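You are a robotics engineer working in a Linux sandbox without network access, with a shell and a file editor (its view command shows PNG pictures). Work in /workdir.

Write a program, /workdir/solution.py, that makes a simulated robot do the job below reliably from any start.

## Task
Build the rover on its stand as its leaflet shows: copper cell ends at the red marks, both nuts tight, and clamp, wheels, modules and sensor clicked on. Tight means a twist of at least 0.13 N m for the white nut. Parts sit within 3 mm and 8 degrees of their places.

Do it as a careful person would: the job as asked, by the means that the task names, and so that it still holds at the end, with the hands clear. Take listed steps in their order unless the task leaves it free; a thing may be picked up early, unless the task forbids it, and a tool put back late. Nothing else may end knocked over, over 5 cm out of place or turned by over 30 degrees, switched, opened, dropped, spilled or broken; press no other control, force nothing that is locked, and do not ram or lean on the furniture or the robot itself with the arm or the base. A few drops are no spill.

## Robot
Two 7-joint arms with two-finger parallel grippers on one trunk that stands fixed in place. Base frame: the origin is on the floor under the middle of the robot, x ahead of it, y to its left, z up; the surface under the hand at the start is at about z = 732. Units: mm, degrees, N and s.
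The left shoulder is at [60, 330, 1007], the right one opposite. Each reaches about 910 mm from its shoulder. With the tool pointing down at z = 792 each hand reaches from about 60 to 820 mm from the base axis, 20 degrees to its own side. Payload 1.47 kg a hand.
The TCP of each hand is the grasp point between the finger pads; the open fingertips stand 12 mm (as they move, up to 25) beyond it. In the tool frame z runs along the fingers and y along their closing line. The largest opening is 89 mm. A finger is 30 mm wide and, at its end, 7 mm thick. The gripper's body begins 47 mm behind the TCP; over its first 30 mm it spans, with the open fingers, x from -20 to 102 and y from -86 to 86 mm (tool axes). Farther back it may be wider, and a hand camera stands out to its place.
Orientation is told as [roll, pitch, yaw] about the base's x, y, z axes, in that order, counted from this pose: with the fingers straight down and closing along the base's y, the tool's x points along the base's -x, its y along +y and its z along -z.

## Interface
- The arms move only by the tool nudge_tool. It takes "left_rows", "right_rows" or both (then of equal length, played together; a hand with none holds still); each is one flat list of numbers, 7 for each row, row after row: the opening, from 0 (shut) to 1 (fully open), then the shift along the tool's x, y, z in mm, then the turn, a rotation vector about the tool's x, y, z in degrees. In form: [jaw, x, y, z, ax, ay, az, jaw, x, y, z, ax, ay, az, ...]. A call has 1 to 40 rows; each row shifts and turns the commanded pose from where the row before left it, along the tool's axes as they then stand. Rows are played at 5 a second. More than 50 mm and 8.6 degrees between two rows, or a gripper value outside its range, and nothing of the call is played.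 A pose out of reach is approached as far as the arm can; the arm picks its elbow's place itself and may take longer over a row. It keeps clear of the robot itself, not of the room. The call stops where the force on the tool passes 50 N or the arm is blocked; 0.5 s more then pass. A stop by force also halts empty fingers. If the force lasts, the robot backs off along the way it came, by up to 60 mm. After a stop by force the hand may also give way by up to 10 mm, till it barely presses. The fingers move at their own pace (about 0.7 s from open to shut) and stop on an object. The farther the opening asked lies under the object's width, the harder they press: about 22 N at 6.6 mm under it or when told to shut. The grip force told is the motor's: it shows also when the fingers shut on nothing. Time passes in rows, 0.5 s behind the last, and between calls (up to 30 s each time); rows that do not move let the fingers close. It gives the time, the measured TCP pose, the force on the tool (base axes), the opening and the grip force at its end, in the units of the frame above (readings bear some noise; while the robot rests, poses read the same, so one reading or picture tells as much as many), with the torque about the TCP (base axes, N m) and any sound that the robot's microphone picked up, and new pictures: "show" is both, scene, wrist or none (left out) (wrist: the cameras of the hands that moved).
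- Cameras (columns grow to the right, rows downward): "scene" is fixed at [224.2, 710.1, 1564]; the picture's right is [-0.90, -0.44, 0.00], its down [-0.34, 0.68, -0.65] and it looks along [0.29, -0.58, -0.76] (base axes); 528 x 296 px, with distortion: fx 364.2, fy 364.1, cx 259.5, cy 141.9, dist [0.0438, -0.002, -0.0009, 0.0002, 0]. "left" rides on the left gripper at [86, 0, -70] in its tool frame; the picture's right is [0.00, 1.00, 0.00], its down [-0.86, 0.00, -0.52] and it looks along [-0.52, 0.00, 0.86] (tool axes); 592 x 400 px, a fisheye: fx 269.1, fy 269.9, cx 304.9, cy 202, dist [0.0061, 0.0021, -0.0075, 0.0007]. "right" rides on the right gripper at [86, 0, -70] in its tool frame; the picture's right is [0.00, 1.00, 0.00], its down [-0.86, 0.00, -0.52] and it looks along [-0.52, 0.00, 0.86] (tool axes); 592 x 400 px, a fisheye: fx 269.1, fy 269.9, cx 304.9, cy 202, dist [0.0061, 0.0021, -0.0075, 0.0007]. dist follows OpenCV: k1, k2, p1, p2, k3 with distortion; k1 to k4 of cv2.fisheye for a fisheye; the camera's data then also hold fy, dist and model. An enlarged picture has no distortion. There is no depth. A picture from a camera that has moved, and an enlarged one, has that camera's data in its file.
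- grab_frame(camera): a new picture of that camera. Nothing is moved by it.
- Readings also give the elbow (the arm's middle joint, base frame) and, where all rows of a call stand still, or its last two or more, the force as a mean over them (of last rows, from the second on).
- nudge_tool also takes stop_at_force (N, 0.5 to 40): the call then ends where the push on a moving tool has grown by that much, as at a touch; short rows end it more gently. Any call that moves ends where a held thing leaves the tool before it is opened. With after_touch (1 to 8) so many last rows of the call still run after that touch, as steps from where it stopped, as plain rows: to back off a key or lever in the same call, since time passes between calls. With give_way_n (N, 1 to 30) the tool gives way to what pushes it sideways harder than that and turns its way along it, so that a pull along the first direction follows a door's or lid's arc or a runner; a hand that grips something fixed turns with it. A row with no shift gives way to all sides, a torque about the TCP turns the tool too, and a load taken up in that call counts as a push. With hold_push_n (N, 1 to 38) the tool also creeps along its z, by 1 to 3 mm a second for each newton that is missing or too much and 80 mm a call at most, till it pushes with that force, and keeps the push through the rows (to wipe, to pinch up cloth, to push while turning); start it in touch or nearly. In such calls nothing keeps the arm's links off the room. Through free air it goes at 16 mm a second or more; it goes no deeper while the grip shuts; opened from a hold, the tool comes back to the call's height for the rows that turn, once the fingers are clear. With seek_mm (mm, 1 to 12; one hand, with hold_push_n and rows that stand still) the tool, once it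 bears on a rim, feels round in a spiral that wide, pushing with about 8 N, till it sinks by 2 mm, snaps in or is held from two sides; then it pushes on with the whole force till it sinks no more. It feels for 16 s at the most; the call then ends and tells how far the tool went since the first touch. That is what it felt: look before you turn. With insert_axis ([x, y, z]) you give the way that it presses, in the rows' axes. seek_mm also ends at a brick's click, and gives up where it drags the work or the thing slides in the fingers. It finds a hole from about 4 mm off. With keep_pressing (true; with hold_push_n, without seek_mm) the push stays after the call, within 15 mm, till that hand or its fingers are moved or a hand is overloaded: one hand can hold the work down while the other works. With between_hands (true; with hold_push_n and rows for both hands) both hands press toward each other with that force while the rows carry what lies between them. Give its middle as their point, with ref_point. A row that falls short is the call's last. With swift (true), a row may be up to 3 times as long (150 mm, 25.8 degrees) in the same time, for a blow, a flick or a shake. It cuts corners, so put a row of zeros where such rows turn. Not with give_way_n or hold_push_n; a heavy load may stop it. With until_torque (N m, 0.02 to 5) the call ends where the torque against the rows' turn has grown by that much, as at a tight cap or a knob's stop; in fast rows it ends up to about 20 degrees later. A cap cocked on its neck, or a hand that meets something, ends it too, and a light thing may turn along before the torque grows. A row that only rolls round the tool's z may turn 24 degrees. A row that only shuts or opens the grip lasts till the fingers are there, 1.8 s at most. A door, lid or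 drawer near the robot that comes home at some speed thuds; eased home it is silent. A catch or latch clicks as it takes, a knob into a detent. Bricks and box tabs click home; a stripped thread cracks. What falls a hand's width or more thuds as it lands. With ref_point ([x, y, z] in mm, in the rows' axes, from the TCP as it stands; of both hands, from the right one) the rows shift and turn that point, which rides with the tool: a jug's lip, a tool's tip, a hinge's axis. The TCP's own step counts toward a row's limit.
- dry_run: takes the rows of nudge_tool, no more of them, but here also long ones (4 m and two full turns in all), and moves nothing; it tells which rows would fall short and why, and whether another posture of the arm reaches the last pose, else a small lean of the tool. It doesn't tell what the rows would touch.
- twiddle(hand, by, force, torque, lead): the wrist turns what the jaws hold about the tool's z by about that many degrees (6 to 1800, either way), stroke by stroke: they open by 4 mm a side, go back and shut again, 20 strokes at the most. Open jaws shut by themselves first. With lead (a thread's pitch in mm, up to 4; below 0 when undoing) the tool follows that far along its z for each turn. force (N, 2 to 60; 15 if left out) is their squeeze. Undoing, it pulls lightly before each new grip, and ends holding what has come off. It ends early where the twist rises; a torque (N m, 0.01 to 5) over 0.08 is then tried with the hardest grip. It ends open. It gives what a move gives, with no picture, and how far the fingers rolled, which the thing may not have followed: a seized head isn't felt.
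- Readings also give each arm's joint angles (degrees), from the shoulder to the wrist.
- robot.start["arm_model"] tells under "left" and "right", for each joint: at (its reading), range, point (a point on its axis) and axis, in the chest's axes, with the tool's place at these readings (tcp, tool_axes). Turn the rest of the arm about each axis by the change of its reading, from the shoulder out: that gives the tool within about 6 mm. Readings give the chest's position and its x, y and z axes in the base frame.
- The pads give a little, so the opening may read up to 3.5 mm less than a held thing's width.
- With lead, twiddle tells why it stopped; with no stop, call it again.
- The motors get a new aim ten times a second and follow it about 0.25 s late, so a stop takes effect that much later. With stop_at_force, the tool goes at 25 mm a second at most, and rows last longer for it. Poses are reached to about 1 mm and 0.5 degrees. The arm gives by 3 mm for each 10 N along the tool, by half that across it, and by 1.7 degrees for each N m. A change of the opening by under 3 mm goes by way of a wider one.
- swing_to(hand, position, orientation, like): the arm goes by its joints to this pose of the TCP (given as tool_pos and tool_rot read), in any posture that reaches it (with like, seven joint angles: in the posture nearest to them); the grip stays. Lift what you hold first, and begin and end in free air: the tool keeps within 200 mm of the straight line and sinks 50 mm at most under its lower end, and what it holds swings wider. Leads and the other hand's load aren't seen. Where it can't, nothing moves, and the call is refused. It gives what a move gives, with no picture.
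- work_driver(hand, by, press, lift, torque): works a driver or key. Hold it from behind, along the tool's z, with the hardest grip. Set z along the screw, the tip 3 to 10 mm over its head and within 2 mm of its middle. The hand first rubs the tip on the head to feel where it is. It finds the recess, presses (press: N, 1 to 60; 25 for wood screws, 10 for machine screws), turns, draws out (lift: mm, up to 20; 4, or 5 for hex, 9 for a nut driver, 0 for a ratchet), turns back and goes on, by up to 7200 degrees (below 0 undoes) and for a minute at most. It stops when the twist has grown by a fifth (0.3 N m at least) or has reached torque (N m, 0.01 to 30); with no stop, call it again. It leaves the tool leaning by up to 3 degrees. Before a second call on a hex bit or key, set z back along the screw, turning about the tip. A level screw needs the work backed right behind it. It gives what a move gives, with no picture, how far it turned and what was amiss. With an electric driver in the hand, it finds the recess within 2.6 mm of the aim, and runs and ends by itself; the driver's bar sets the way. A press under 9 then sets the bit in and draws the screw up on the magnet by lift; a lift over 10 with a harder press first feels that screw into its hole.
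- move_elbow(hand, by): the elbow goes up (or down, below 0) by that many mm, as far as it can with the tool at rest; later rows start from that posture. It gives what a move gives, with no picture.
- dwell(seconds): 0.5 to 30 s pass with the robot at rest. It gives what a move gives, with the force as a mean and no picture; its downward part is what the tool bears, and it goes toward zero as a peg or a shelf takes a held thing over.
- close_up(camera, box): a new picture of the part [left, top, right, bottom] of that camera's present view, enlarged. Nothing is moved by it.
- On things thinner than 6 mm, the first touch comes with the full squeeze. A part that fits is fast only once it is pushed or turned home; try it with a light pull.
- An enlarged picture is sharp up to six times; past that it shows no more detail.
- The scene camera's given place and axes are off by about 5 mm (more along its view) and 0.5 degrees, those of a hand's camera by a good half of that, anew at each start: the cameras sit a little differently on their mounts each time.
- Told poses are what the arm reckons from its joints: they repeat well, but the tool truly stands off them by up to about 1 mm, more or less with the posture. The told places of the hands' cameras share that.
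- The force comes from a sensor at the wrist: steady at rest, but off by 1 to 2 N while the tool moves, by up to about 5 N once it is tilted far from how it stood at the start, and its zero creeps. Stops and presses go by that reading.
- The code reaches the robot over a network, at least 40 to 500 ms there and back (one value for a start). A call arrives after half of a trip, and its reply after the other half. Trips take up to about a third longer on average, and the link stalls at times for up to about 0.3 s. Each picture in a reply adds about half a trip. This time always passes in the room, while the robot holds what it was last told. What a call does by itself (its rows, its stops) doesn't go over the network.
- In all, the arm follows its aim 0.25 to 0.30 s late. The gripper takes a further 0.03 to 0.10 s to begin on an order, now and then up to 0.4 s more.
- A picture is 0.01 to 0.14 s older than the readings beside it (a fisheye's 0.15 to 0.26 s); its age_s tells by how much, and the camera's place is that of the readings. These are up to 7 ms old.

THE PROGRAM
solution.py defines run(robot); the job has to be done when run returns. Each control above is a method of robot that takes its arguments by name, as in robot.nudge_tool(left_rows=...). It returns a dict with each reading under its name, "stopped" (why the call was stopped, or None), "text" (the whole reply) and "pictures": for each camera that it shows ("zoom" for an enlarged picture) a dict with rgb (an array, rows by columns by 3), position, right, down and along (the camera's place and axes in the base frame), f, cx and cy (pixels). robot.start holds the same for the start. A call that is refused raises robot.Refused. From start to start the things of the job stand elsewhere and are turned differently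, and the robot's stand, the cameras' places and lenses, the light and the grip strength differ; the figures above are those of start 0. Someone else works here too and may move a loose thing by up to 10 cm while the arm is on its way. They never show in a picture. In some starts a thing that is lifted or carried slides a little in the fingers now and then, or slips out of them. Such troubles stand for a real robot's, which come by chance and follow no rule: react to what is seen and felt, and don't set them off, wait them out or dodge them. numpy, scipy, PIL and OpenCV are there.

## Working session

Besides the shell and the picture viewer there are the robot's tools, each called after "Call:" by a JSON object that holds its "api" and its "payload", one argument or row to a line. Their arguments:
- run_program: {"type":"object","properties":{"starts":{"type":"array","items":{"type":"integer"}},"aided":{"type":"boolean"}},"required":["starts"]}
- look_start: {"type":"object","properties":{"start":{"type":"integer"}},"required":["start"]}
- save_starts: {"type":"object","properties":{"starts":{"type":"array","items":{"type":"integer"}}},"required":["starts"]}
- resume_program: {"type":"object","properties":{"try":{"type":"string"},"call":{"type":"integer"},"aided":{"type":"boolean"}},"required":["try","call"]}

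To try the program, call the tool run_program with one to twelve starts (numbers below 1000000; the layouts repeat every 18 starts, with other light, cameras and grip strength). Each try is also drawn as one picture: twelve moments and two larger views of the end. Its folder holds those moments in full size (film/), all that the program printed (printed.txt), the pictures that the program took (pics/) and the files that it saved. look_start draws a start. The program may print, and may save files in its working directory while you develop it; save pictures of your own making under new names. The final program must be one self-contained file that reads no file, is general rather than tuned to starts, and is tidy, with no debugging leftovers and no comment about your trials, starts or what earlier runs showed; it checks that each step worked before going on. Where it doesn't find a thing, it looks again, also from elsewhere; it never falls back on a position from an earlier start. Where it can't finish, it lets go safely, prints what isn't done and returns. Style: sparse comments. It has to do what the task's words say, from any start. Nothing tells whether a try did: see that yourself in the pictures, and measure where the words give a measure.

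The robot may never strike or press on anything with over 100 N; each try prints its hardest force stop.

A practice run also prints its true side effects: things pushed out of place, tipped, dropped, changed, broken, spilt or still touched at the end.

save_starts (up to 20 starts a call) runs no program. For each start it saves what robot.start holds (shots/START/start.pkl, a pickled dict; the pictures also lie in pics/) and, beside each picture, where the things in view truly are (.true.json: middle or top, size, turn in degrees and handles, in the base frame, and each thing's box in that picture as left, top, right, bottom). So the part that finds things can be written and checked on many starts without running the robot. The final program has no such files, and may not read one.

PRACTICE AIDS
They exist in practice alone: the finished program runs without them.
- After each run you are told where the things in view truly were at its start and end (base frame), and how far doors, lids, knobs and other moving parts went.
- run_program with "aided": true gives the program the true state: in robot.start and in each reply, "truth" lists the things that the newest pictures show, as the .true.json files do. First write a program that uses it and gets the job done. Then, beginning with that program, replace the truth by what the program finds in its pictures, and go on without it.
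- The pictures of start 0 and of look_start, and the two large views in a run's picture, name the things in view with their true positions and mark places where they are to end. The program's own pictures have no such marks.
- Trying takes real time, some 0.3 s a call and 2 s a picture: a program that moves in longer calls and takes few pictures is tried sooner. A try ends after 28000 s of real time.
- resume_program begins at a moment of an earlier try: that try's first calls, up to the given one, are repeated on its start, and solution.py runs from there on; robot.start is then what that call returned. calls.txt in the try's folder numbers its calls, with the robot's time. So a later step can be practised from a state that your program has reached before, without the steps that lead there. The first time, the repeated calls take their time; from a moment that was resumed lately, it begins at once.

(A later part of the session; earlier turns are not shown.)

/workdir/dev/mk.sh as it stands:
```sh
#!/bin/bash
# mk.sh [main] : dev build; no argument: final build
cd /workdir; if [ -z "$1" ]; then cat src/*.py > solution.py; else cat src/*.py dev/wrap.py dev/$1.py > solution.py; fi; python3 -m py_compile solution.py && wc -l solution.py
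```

```bash
cd /workdir; cat src/i_bench.py src/f_hand.py
```

```text
# ---------------------------------------------------------------- getting about and looking

NO_LOAD = np.zeros((0, 3))


class Lost(Trouble):
    """A part is not where it was thought to be."""

    def __init__(self, part, why):
        super().__init__(f"the {part.kind.name} {why}")
        self.part = part


def box_points(shape, pose, margin):
    lo, hi = shape.extent()
    return apply(pose, list(itertools.product(*zip(lo - margin, hi + margin))))


class Bench:
    """What is known of the table, and the moves that keep clear of it.

    grip is the tool's pose on the held part; play is how far the chassis has shifted on its stand."""

    def __init__(self, robot):
        self.link = Link(robot)
        self.hands = [Hand(self.link, "left", 1), Hand(self.link, "right", -1)]
        self.hand, self.room, self.parts, self.lost, self.ruled_out = self.hands[1], None, [], [], []
        self.held, self.grip, self.width, self.play = None, None, 0.0, np.eye(4)

    @property
    def chassis(self):
        return self.hand.chassis @ self.play

    @property
    def floor(self):
        return self.hand.chassis[2, 3] - STAND

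    def loose(self, kind=None):
        return [part for part in self.parts if part.fitted is None and kind in (None, part.kind)]

    def assembly(self, without=None):
        return [(CHASSIS, self.chassis)] + [(part.kind.shape, self.chassis @ part.fitted) for part in self.parts
                                            if part.fitted is not None and part is not without]

    def things(self, without=None):
        return self.assembly(without) + [(part.kind.shape, part.pose) for part in self.loose() if part is not without]

    def neighbours(self, part):
        return [(shape, pose) for shape, pose in self.things(part)
                if shape is CHASSIS or np.linalg.norm(pose[:2, 3] - part.middle[:2]) < part.kind.radius + 100]

    def obstacles(self, without=None):
        return Obstacles(self.room, self.things(without))

    def seat_of(self, job):
        return self.chassis @ (job.seat if job.base is None else job.base.part.fitted @ job.seat)

    def rest_pose(self, hand):
        return frame((380, hand.side * 420, 1050), hand_axes(hand.side * 120))

    def use(self, hand):
        if self.hand is not hand:
            self.park()
        self.hand = hand

    def park(self):
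        hand, rest = self.hand, self.rest_pose(self.hand)
        hand.opening = hand.opening if self.held else OPEN
        hand.move(shifted(hand.aim, Z * max(0, (1000 if hand.contorted else 930) - hand.aim[2, 3])))
        if not hand.contorted:
            hand.move(*hand.sweep(hand.aim, rest))
        if np.abs(hand.reading("joint angles") - hand.arm.solve(rest)[0][0]).max() > 25:
            hand.swing(rest)

    def travel(self, goal):
        """Up, across and down, as low as is clear."""
        hand, held = self.hand, self.held
        load = NO_LOAD if held is None else apply(inverse(self.grip), held.kind.points)
        obstacles, path = self.room and self.obstacles(held), hand.sweep(hand.aim, goal)
        for level in min(hand.aim[2, 3], goal[2, 3]) + np.arange(0, 200, 12):
            rise = np.linspace(max(0, level - hand.aim[2, 3]), max(0, level - goal[2, 3]), len(path))
            raised = [shifted(pose, Z * by) for pose, by in zip(path, rise)]
            if not obstacles or obstacles.clear(raised, max(hand.opening, hand.gap), load):
                break
        hand.reach(*raised, goal, step=40.0 if held is None else 22.0)

    def viewpoints(self, hand, target, distance, yaw):
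        """Tool poses that look at a target, with their costs."""
        offsets, leans, farther = lattice(np.arange(-180, 180, 30), (-12, 0, 12, 25, 40), (0, 60)).T
        poses = np.array([sighting(target, yaw + offset, lean, distance + more)
                          for offset, lean, more in zip(offsets, leans, farther)])
        cost = hand.effort(poses) + np.abs(offsets) / 90 + np.abs(leans) / 25 + 0.7 * (leans == 25) + farther / 15
        return poses, cost + (self.obstacles().cost(poses, OPEN) if self.room else 0)

    def use_nearer_hand(self, target):
        def cost(hand):
            across = max(-hand.side * target[1] - 60, 0) / 100
            return self.viewpoints(hand, target, 170, hand.side * 150)[1].min() + across + (hand is not self.hand)

        self.use(min(self.hands, key=cost))

    def look_from_above(self, target, distance, yaw, part=None, earlier=()):
        """Brings the camera to a place from which nothing hides the part, away from its earlier places."""
        poses, cost = self.viewpoints(self.hand, target, distance, yaw)
        eyes = (poses @ CAMERA)[:, :3, 3]
        for eye in earlier:
            cost += 4 * ramp(unit(eyes - target) @ unit(eye - target), 0.8, 1)
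        if part is not None:
            corners = apply(part.pose, part.kind.corners[::5])
            ends = np.repeat(eyes, len(corners), 0), np.tile(corners, (len(eyes), 1))
            for shape, pose in self.neighbours(part):
                first = shape.cast(*apply(inverse(pose), ends))[0]
                cost += 4 * (first < 0.99).reshape(len(eyes), -1).mean(1)
        if not np.isfinite(cost.min()):
            raise Trouble(f"the {self.hand.name} hand cannot look there")
        self.hand.opening = OPEN
        self.travel(poses[cost.argmin()])

    def rough_chassis(self, views):
        plan = Plan(views, np.array([560.0, 0, TABLE_HEIGHT + STAND]), (330, 400), 4.0)
        middle = plan.points[len(plan.points) // 2, plan.points.shape[1] // 2]
        plate = Shape().box(both(90), both(45), (-4, 0), ORANGE)
        poses = [frame(middle, turn(Z * yaw)) for yaw in np.arange(0, 180, 5)]
        scores, which = plan.match(plate, poses)
        at = np.unravel_index(scores.argmax(), scores.shape)
        return shifted(poses[which[at]], plan.points[at] - middle) if scores[at] > 0.6 else None

    def find_chassis(self):
        guess = self.rough_chassis([hand.look() for hand in self.hands])
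        for hand in self.hands:
            hand.swing(self.rest_pose(hand))
        self.use(self.hands[1])
        spots = [(550, 0), (550, -200), (650, 100), (400, 100)]
        for attempt in range(7):
            spot = spots[attempt % 4] if guess is None else guess[:2, 3]
            self.look_from_above(np.array([*spot, TABLE_HEIGHT + STAND]), 380 if guess is None else 270, -170)
            guess = self.rough_chassis([self.hand.look()])
            if guess is not None and np.linalg.norm(guess[:2, 3] - spot) < 45:
                return guess
        raise Trouble("the chassis was not found")

    def get_bearings(self, pose):
        """Colour balance, camera mount and chassis pose for the hand in use."""
        hand, views = self.hand, []
        for yaw in (200, 135, 70, 10, 100):
            self.look_from_above(pose[:3, 3], 210, hand.side * yaw)
            if not views:
                wide = hand.look()
                balance_on_mat(hand, wide, pose)
            views.append(hand.look(box_points(CHASSIS, pose, 2)))
        pose = face_chassis(views[1], pose)
        calibrate(hand, views, pose, self.feel(apply(pose, (25, 0, 0))))

    def feel(self, spot):
        """Where the shut fingertips meet a level surface that lies near a spot."""
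        hand = self.hand
        hand.opening = 0
        above = frame(spot + Z * (tip_depth(0) + 55), hand_axes(hand.side * 100))
        self.travel(above)
        hand.move(shifted(above, -40 * Z), step=10)
        touched = hand.move(shifted(above, -72 * Z), step=2, stop_at_force=3)["stopped"]
        hand.press(-Z, 4)
        felt = apply(hand.pose, Z * tip_depth(0))
        hand.reach(above)
        if not touched:
            raise Trouble(f"the {hand.name} hand did not feel the chassis")
        return felt

    def scan(self, twist=0):
        """Whole pictures of this hand's half of the table."""
        views = []
        for dx, dy in ((-110, 70), (-110, 240), (90, 240), (90, 70)):
            target = self.chassis[:3, 3] + (dx, self.hand.side * dy, -STAND)
            self.look_from_above(target, 320, self.hand.side * 165 + twist)
            views.append(self.hand.look())
        return views

    def survey(self):
        self.room, self.parts = None, []
        pose, views = self.find_chassis(), []
        for hand in reversed(self.hands):
            self.use(hand)
            self.get_bearings(pose)
            hand.agree_with(self.hands[1])
            pose = hand.chassis
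            views += self.scan()
        self.room = Room(Plan(views, pose[:3, 3] - Z * STAND, (400, 520), Room.STEP))
        for _ in range(3):
            self.search(views)
            doubtful = [part for part in self.parts
                        if part.view is None and not self.room.mat[self.room.cells(part.middle)]]
            for part in doubtful:
                with suppress(Trouble):
                    self.use_nearer_hand(part.middle)
                    self.inspect(part, self.hand.side * 150)
                if part.view is None:
                    self.parts.remove(part)
                    self.ruled_out.append((part.kind, part.middle))
            if all(part in self.parts for part in doubtful):
                break
        for part in self.parts:
            self.room.forget(part.kind.shape, part.pose, part.kind.rest == 0)

    def likelihood(self, kind, points):
        """How far places deserve a look for a kind of part: on the table, near the mat, and not ruled out."""
        room, cells = self.room, self.room.cells(points)
        off_mat = ndimage.distance_transform_edt(~room.mat)[cells] * room.STEP
        weight = ndimage.binary_erosion(room.table, iterations=2)[cells] * (1 - 0.3 * ramp(off_mat, 30, 70))
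        for other, spot in self.ruled_out:
            if other is kind:
                weight *= np.linalg.norm(points[..., :2] - spot[:2], axis=-1) > 14
        return weight

    def search(self, views):
        """Looks in the views for the parts that are unaccounted for, lying as they come."""
        plan = Plan(views, self.chassis[:3, 3] + (0, 0, 12 - STAND), (270, 390), 2.0)
        plan.seen &= ndimage.binary_erosion(self.room.table[self.room.cells(plan.points)], iterations=2)
        plan.tints *= plan.seen
        for thing in self.things():
            plan.erase(*thing)
        for kind in KINDS:
            missing = kind.count - sum(part.kind is kind for part in self.parts)
            allowed = plan.seen * self.likelihood(kind, plan.points)
            for score, pose in spot_kind(plan, kind, self.floor + kind.rest, missing, allowed) if missing else ():
                if score > 0.42:
                    self.parts.append(Part(kind, pose))
                    plan.erase(kind.shape, pose)

    def inspect(self, part, yaw):
        """A close look at a loose part, which settles its pose; tells whether the part was there."""
        kind = part.kind
        self.look_from_above(part.middle, 150 + 0.6 * kind.radius, yaw, part)
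        view, others = self.hand.look(box_points(kind.shape, part.pose, 9)), self.neighbours(part)
        score, fit = fit_loose(kind, part.pose, view, others)
        if score < 0.42 or fit.quality < 0.48:
            return False
        self.accept(part, laid_flat(kind, fit, view, others, self.floor).pose, view)
        return True

    def accept(self, part, pose, view):
        part.pose = part.kind.upright(spokes_out(pose, view, part.pose) if part.kind is WHEEL else pose)
        part.view = view

    def identify(self, part, centred=False):
        """Three close looks for a part that lies anyhow near its supposed place; tells whether it was there."""
        kind, spot, views = part.kind, part.middle, []
        around = spot + (kind.radius + 20) * np.vstack([np.eye(3), -np.eye(3)])
        for yaw in (230, 130, 30):
            self.look_from_above(spot, 165 + 0.6 * kind.radius, self.hand.side * yaw, part,
                                 [view.eye for view in views])
            views.append(self.hand.look(around))
        near = np.linalg.norm(self.room.points[..., :2] - spot[:2], axis=-1) < kind.radius + 8
        top = min(self.obstacles(part).near[near].max(), spot[2] + 20)
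        fit = Locator(kind, spot, views, self.neighbours(part), self.floor, max(top, self.floor)).fit()
        if fit is None or any(np.linalg.norm(apply(fit.pose, kind.middle) - apply(pose, kind.middle)) < 12
                              for shape, pose in self.things(part) if shape is kind.shape):
            return False
        self.accept(part, fit.pose, max(views, key=lambda view: abs(unit(view.eye - spot) @ fit.pose[:3, 2])))
        return centred or np.linalg.norm((part.middle - spot)[:2]) < 25 or self.identify(part, True)

    def suspects(self, kind, views, near):
        """The likeliest places, on the table or on what stands there, for a missing part."""
        points, scores, count = self.room.points.copy(), 0, 0
        points[..., 2] = self.obstacles().tight + 8
        for view in views:
            plan = Plan([view], self.chassis[:3, 3] + (0, 0, 8 - STAND), (330, 450), 2.0)
            scores += plan.read(plan.traces(kind, self.things()), points)
            count += plan.read(np.float32(plan.seen), points)
        free = ~ndimage.binary_dilation(self.room.heights > 0, iterations=4)
        scores *= self.likelihood(kind, points) * free / np.maximum(count, 1)
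        if near is not None:
            scores *= np.interp(np.linalg.norm(points[..., :2] - near[:2], axis=-1), (30, 110, 260), (1.3, 1, 0.3))
        while scores.max() > 0.03:
            spot = points[np.unravel_index(scores.argmax(), scores.shape)]
            scores[np.linalg.norm(points[..., :2] - spot[:2], axis=-1) < 0.6 * kind.radius + 12] = 0
            yield spot

    def find(self, kind, views, near):
        for spot in itertools.islice(self.suspects(kind, views, near), 2):
            part = Part(kind, frame(spot - kind.middle))
            self.ruled_out.append((kind, spot))
            self.use_nearer_hand(spot)
            if self.identify(part):
                self.parts.append(part)
                return True
        return False

    def look_for(self, kind, near=None):
        """Searches round the place where a part was last known, then all over the table."""
        views = []
        for yaw in (170, 60) if near is not None else ():
            target = np.r_[near[:2], self.floor]
            self.use_nearer_hand(target)
            self.look_from_above(target, 290, self.hand.side * yaw)
            views.append(self.hand.look())
            if self.find(kind, views, near):
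                return
        for twist in (40, -40):
            for hand in sorted(self.hands, key=lambda hand: hand is not self.hand):
                self.use(hand)
                if self.find(kind, self.scan(twist), near):
                    return


def tip_depth(gap):
    """How far the fingertips stand beyond the TCP at an opening."""
    return np.sqrt(52.5 ** 2 - (gap / 2 - 10) ** 2) - 27.7


def fingers(gap):
    shape, tip, g = Shape(), tip_depth(gap), gap / 2
    for s in (-1, 1):
        shape.box(both(15), (s * g, s * (g + 6.7)), (tip - 38, tip), DARK)
        shape.box(both(8), (s * (g + 6), s * (g + 13.2)), (tip - 40, tip - 8), DARK)
        shape.box(both(12.5), (s * (g + 2), s * (g + 20)), (-75, tip - 39), DARK)
        shape.box(both(8), (s * (g + 15), s * (g + 34)), (-80, tip - 50), DARK)
        shape.box(both(6), (s * (g + 25), s * (g + 52 - 0.11 * gap)), (-90, tip - 60), DARK)
    return shape.box((-22, 27), both(52), (-110, -45), DARK)


@lru_cache(None)
def hand_points(gap):
    """Points on the fingertips and on the rest of the hand, in the tool's frame."""
    boxes = fingers(gap).bounds()
    body = Shape().box((73, 109), both(20), (-98, -62), DARK).box((27, 80), both(15), (-125, -90), DARK)
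    body.box((-55, -30), both(14), (-115, -80), DARK).box(both(38), both(42), (-290, -125), DARK)
    return surface(boxes[0:2] + boxes[5:7], 5.0), surface(boxes[2:5] + boxes[7:] + body.bounds(), 14.0)


class Link:
    """The robot and its latest readings."""

    def __init__(self, robot):
        self.robot, self.readings, self.snaps = robot, dict(robot.start), 0

    def call(self, control, **arguments):
        try:
            reply = getattr(self.robot, control)(**arguments)
        except self.robot.Refused as refusal:
            raise Trouble(f"{control} was refused: {refusal}") from refusal
        if "time_s" in reply:
            self.readings = reply
        self.snaps += any("snap" in line or "click" in line
                          for line in reply["text"].splitlines() if line.startswith("heard"))
        return reply


class Hand:
    """An arm with its gripper and camera. aim is the pose that it was last told to hold.

    offset and bias take the told places of camera and tool to the frame that both arms share.
    setbacks are the goals at which something went wrong."""

    def __init__(self, link, name, side):
        self.link, self.name, self.side = link, name, side
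        start = link.readings
        chest = frame(start["chest position"], np.array(start["chest axes"]).T)
        self.arm = Kinematics(start["arm_model"][name], chest)
        self.lens = {k: v for k, v in start["pictures"][name].items() if k != "rgb"}
        self.size = np.array(start["pictures"][name]["rgb"].shape[1::-1])
        self.offset, self.bias = np.zeros((2, 3))
        self.aim, self.goal, self.opening, self.setbacks = self.pose, self.pose, OPEN, []
        self.mount, self.balance, self.chassis = np.eye(4), np.float32([1.04, 1, 0.92]), None

    def reading(self, what):
        return np.array(self.link.readings[f"{self.name}_{what}"], float)

    @property
    def pose(self):
        axes = Rotation.from_euler("xyz", self.reading("tool_rot"), degrees=True).as_matrix() @ DOWN
        return frame(self.reading("tool_pos") + self.bias, axes)

    @property
    def gap(self):
        return float(self.reading("finger_gap"))

    def effort(self, poses):
        """How awkward poses are for the arm, counting setbacks near them."""
        poses = np.array(poses)
        cost = self.arm.solve(poses)[1]
        for setback in self.setbacks:
            off = np.abs(poses - setback)
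            cost += 1.5 * (np.linalg.norm(off[:, :3, 3], axis=1) < 50) * (off[:, :3, :3].max((1, 2)) < 0.2)
        return cost

    def rows(self, path, step):
        rows, here = [], self.aim
        for goal in path:
            shift, swing = goal[:3, 3] - here[:3, 3], turn_of(here[:3, :3].T @ goal[:3, :3])
            n = int(max(1, np.ceil(np.linalg.norm(shift) / step), np.ceil(np.linalg.norm(swing) / 8.0)))
            rows += [[*((here[:3, :3] @ turn(swing * k / n)).T @ shift / n), *(swing / n)] for k in range(n)]
            here = goal
        return rows

    def play(self, rows, **options):
        jaw = float(np.clip(self.opening / OPEN, 0, 1))
        for k in range(0, len(rows), 40):
            flat = [float(v) for row in rows[k:k + 40] for v in (jaw, *row)]
            reply = self.link.call("nudge_tool", **{self.name + "_rows": flat}, **options)
            if reply["stopped"]:
                break
        if reply["stopped"] or "hold_push_n" in options or "give_way_n" in options:
            self.aim = self.pose
        return reply

    def move(self, *path, step=40.0, **options):
        self.goal = path[-1]
        reply = self.play(self.rows(path, step) + [STILL], **options)
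        if not reply["stopped"]:
            self.aim = path[-1]
        return reply

    def reach(self, *path, step=40.0):
        """A move through free air that has to arrive."""
        start = self.aim
        for _ in range(2):
            stopped = self.move(*path, step=step)["stopped"]
            shift, swing = apart(self.pose, path[-1])
            if shift < 2.5 and swing < 1.2:
                return
            self.aim, path = self.pose, path[-1:]
            if stopped or shift > 15:
                break
        self.setbacks.append(start)
        raise Trouble(f"the {self.name} hand did not arrive ({stopped or 'out of reach'})")

    def set_opening(self, opening):
        self.opening = opening
        return self.play([STILL])

    def press(self, way, force, rows=(STILL,) * 5, **options):
        return self.play(rows, hold_push_n=force, insert_axis=(way @ self.aim[:3, :3]).tolist(), **options)

    def swing(self, goal):
        angles = Rotation.from_matrix(goal[:3, :3] @ DOWN).as_euler("xyz", degrees=True)
        self.link.call("swing_to", hand=self.name, position=(goal[:3, 3] - self.bias).tolist(),
                       orientation=angles.tolist(), like=self.arm.solve(goal)[0][0].tolist())
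        self.aim = goal if apart(goal, self.pose)[0] < 2.5 else self.pose

    def sweep(self, start, goal):
        """Poses from start to goal, the way round that the wrist allows; more upright or drawn in if need be."""
        def bearing(T):
            return heading(T[:3, 3] - 247 * T[:3, 2] - self.arm.shoulder)

        (yaw, tilt), (end_yaw, end_tilt) = split_yaw(start), split_yaw(goal)
        wrist = self.arm.solve(goal)[0][0, 6] - self.reading("joint angles")[6]
        roll = bearing(goal) - bearing(start) - wrist * (self.arm.axes[6] @ self.arm.tool[:3, 2])
        by = (end_yaw - yaw - roll + 180) % 360 - 180 + roll
        n = int(max(apart(start, goal)[0] / 38, np.hypot(by, np.linalg.norm(end_tilt - tilt)) / 7.5)) + 1
        inward, best = unit((self.arm.shoulder - (start + goal)[:3, 3] / 2) * (1, 1, 0)), None
        for retreat, righting in itertools.product((0, 60, 130, -70), (0, 0.5, 1)):
            shares = np.linspace(0, 1, max(n, abs(retreat) // 12) + 1)
            path = [frame(start[:3, 3] + s * (goal - start)[:3, 3] + inward * retreat * bow,
                          turn(Z * (yaw + s * by)) @ turn((tilt + s * (end_tilt - tilt)) * (1 - righting * bow)) @ DOWN)
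                    for s, bow in zip(shares, np.sin(np.pi * shares))]
            missed = np.isinf(self.arm.solve(path[1:])[1][:-1]).sum()
            if best is None or missed < best[0]:
                best = missed, path
            if not missed:
                break
        return best[1]

    @property
    def contorted(self):
        """Whether the arm has left the posture that the plans assume."""
        return np.abs(self.reading("joint angles") - self.arm.solve(self.pose)[0][0]).max() > 80

    def agree_with(self, other):
        """Shifts this arm's reckoning so that it has the chassis where the other arm has it."""
        by = (other.chassis - self.chassis)[:3, 3]
        self.offset, self.bias = self.offset + by, self.bias + by
        self.chassis, self.aim = shifted(self.chassis, by), shifted(self.aim, by)

    def view(self, picture):
        told = shifted(told_camera(picture), self.offset)
        view = View(picture, told @ self.mount, self.balance)
        view.told, view.tool = told, told @ inverse(CAMERA)
        view.covers = [(fingers(self.gap), view.tool)]
        return view

    def look(self, points=None):
        """The whole picture, or an enlargement that takes in the points."""
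        if points is None:
            view = self.view(self.link.call("grab_frame", camera=self.name)["pictures"][self.name])
        else:
            uv = project(self.lens, self.pose @ CAMERA @ self.mount, np.array(points, float))
            half = np.clip(np.ptp(uv, axis=0).max() / 2 + 4, 42, 160)
            u, v = np.clip((uv.min(0) + uv.max(0)) / 2, half, self.size - 1 - half)
            box = [int(round(c)) for c in (u - half, v - half, u + half, v + half)]
            view = self.view(self.link.call("close_up", camera=self.name, box=box)["pictures"]["zoom"])
        change = (view.tool - self.pose)[:3, 3]
        self.bias, self.aim = self.bias + change, shifted(self.aim, change)
        return view

    def command(self, view, goal):
        """What to tell the arm so that the tool, placed as in the view, comes to the goal."""
        return moved(self.aim, twist_between(view.tool, goal))


def sighting(target, yaw, lean, distance):
    """A tool pose whose camera looks at the target from a distance."""
    axes = hand_axes(yaw, lean)
    return frame(target - distance * axes @ CAMERA[:3, 2] - axes @ CAMERA[:3, 3], axes)
```

```bash
cd /workdir; dev/mk.sh main5
```

```text
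2516 solution.py
```

Call:
{"api": "resume_program", "payload": {
  "try": "022_start86",
  "call": 500
}}

```text
start 86: the program ran to its end; ended at 1725 s after 86 calls; force stops 0; side effects: none; picture: runs/024_start86/film.png
truly, at the start (base frame, mm): gear motor middle [468.0, 20.0, 749.0], turned -68.0 degrees; gear motor middle [659.0, 214.0, 749.0], turned 12.0 degrees; battery holder middle [689.0, 129.0, 739.0], turned -13.0 degrees; dry cell middle [471.0, -77.0, 744.0], turned -90.0 degrees; dry cell middle [471.0, -117.0, 744.0], turned -90.0 degrees; dry cell middle [415.0, -190.0, 739.0], turned -108.0 degrees; dry cell middle [496.0, -276.0, 739.0], turned -124.0 degrees; deck board middle [741.0, -149.0, 743.0], turned -93.0 degrees; motor clamp middle [533.0, 15.0, 736.0], turned 9.0 degrees; rover wheel middle [481.0, 147.0, 740.0], turned -10.0 degrees; rover wheel middle [569.0, 159.0, 740.0], turned 91.0 degrees; white nut middle [465.0, -326.0, 739.0], turned 128.0 degrees; white nut middle [511.0, -334.0, 738.0], turned -42.0 degrees; driver module middle [580.0, -237.0, 742.0], turned 142.0 degrees; controller module middle [730.0, -305.0, 739.0], turned -48.0 degrees; range sensor middle [579.0, -182.0, 746.0], turned -93.0 degrees
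truly, at the end (base frame, mm): gear motor middle [641.0, 1.0, 769.0], turned -89.0 degrees; gear motor middle [559.0, 1.0, 769.0], turned -90.0 degrees; battery holder middle [601.0, -75.0, 765.0], turned 91.0 degrees; deck board middle [602.0, -86.0, 787.0], turned -89.0 degrees; motor clamp middle [600.0, 1.0, 785.0], turned 91.0 degrees; rover wheel middle [545.0, 21.0, 769.0], turned -90.0 degrees; rover wheel middle [655.0, 22.0, 769.0], turned 91.0 degrees; white nut middle [601.0, -23.0, 792.0], turned 112.0 degrees; white nut middle [602.0, -126.0, 792.0], turned 151.0 degrees; driver module middle [601.0, -56.0, 797.0], turned -89.0 degrees; controller module middle [602.0, -90.0, 793.0], turned -89.0 degrees; range sensor middle [603.0, -154.0, 800.0], turned -90.0 degrees; gel tub middle [448.0, -395.0, 749.0], turned -90.0 degrees; spray cap middle [506.0, -395.0, 743.0], turned -90.0 degrees; key brush middle [558.0, -395.0, 768.0], turned -90.0 degrees; swab tube middle [612.0, -395.0, 768.0], turned -90.0 degrees
sensor: the sensor had to be moved clear
done
t 1724.6 calls 543 cpu 78
```

```bash
cd /workdir; cut -c1-220 runs/024_start86/log.txt
```

```text
1305.9 ===== sensor #457 cpu 0 rss 111
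1462.7 FIND sensor v114 near [ 580. -180.  740.]
1483.3 IDENTIFY True sensor [ 574.45 -177.8   740.13] up [ 1.   -0.01  0.  ] top 761.7 q 0.67 34s truth None v117
1483.3 SHOVE sensor [ 574.45 -177.8   740.13] up [ 1.   -0.01  0.  ]
1519.2    #467 nudge stop_=4 [ 572.1 -196.1  762.2] F [-1.   1.  -0.4] gap 50.0 | 
1524.0    #469 nudge stop_=6 [ 572.  -231.4  762.1] F [-1.   0.8 -0.1] gap 37.4 | 
1525.3 PRINT sensor: the sensor had to be moved clear
1533.7 FIND sensor v118 near [ 574.75 -206.49  740.13]
1547.6 IDENTIFY True sensor [ 574.06 -212.79  740.28] up [ 1.   -0.01  0.01] top 741.7 q 0.63 29s truth None v121
1586.4 inspect sensor [ 574.38 -212.09  739.44] up [ 1. -0. -0.] moved [1.  0.9] [0.64, 0.63] v122
1586.4 PICK #482 sensor right cost 8.1 w 42 open 56 lean 0 ('to', 0, array([ 588., -262.,  739.]))
1591.1 confirm [ 0.12 -0.47 -0.14  0.22  0.05  0.01] [0.69, 0.65, 0.71] v123
1595.7    #486 nudge stop_=5 [ 572.9 -210.1  758.1] F [-0.8  1.  -0.2] gap 55.9 | 
1599.1   picked gap 40.7 force 24.4
1601.1 held [-0.27 -0.28 -0.13 -0.46  0.13  0.01] [0.72, 0.72] v124
1605.4    #492 nudge stop_=3 [ 579.4 -247.2  758.8] F [-1.2  0.8  1.9] gap 40.7 | 
1621.1 IDENTIFY True sensor [ 581.26 -249.52  740.32] up [ 1.    0.01 -0.01] top 733.7 q 0.67 3s truth None v127
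1629.5 inspect sensor [ 581.31 -250.12  739.43] up [ 1. -0.  0.] moved [1.2 0.7] [0.74, 0.7] v128
1629.5 PICK #502 sensor right cost 9.0 w 42 open 56 lean -25 ('to', 65, array([461.,  70., 734.]))
1634.0 confirm [0.04 0.22 0.3  0.13 0.09 0.02] [0.8, 0.74, 0.77] v129
1638.6    #506 nudge stop_=5 [ 575.5 -241.6  762. ] F [-1.   0.1  0.1] gap 55.5 | 
1642.6   picked gap 40.7 force 22.5
1652.5 held [ 0.37 -0.26 -0.41 -0.61 -0.18 -0.44] [0.83, 0.84] v130
1656.9    #513 nudge stop_=3 [439.8  80.6 758.4] F [-1.2 -0.1  2.6] gap 40.7 | 
1674.1 IDENTIFY True sensor [460.55  70.94 747.94] up [-0.01 -0.    1.  ] top 733.7 q 0.62 3s truth None v133
1685.2 inspect sensor [460.31  71.24 747.72] up [-0. -0.  1.] moved [0.6 0.8] [0.65, 0.67] v134
1685.2 PICK #523 sensor right cost 0.1 w 44 open 57 lean 0 
1689.0 confirm [0.03 0.43 0.03 0.03 0.02 0.07] [0.69, 0.66, 0.72] v135
1693.6    #527 nudge stop_=5 [461.2  68.9 764.7] F [-0.7  0.9 -0.4] gap 57.0 | 
1697.2   picked gap 44.4 force 25.8
1702.3 held [ 0.01 -0.22  0.55 -0.81  0.07  0.56] [0.69, 0.7] v136
1702.3 base [-0.85  0.28 -0.06 -0.   -0.    0.19] play [-0.45 -0.47  0.41] [0.82] v137
1707.1 lined [-0.67  0.02 -0.33  0.3  -0.28  0.04] 3 goal [ 602.2  -152.64  829.7 ]
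1710.0    #535 nudge stop_=5 [ 602.5 -154.5  818.5] F [-2.1  0.   2.4] gap 44.4 | heard: snap
1712.0    #536 nudge hold_=8 [ 602.6 -154.5  818.4] F [-4.9 -0.8  7.6] gap 44.0 | 
1712.0 PUSHED [ 0.15  0.4  -0.37 -0.08 -0.2  -0.04]
1717.1 PRINT done
1724.6 PRINT t 1724.6 calls 543 cpu 78
```

View /workdir/runs/024_start86/film.png

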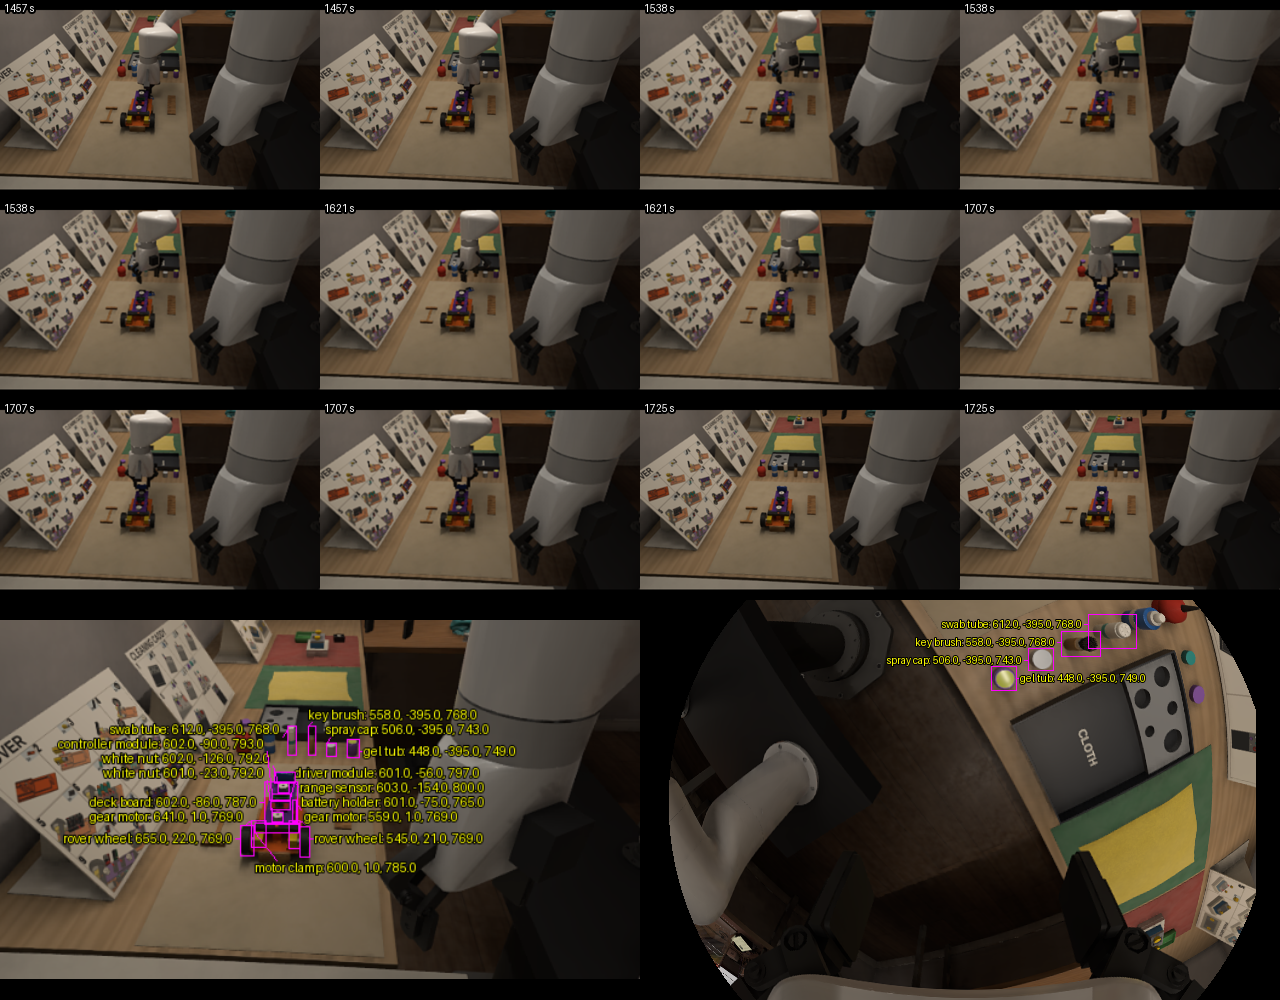

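```bash
cd /workdir; awk 'length>120{print FILENAME": "FNR": "length}' src/*.py; cp -r src old/src_v6; cat dev/full.py; dev/mk.sh full
```

```text
VERBOSE=False
def main(robot):
    _run(robot); print('t',_S['t'],'calls',_S['calls'],'cpu %.0f'%time.process_time())
2507 solution.py
```

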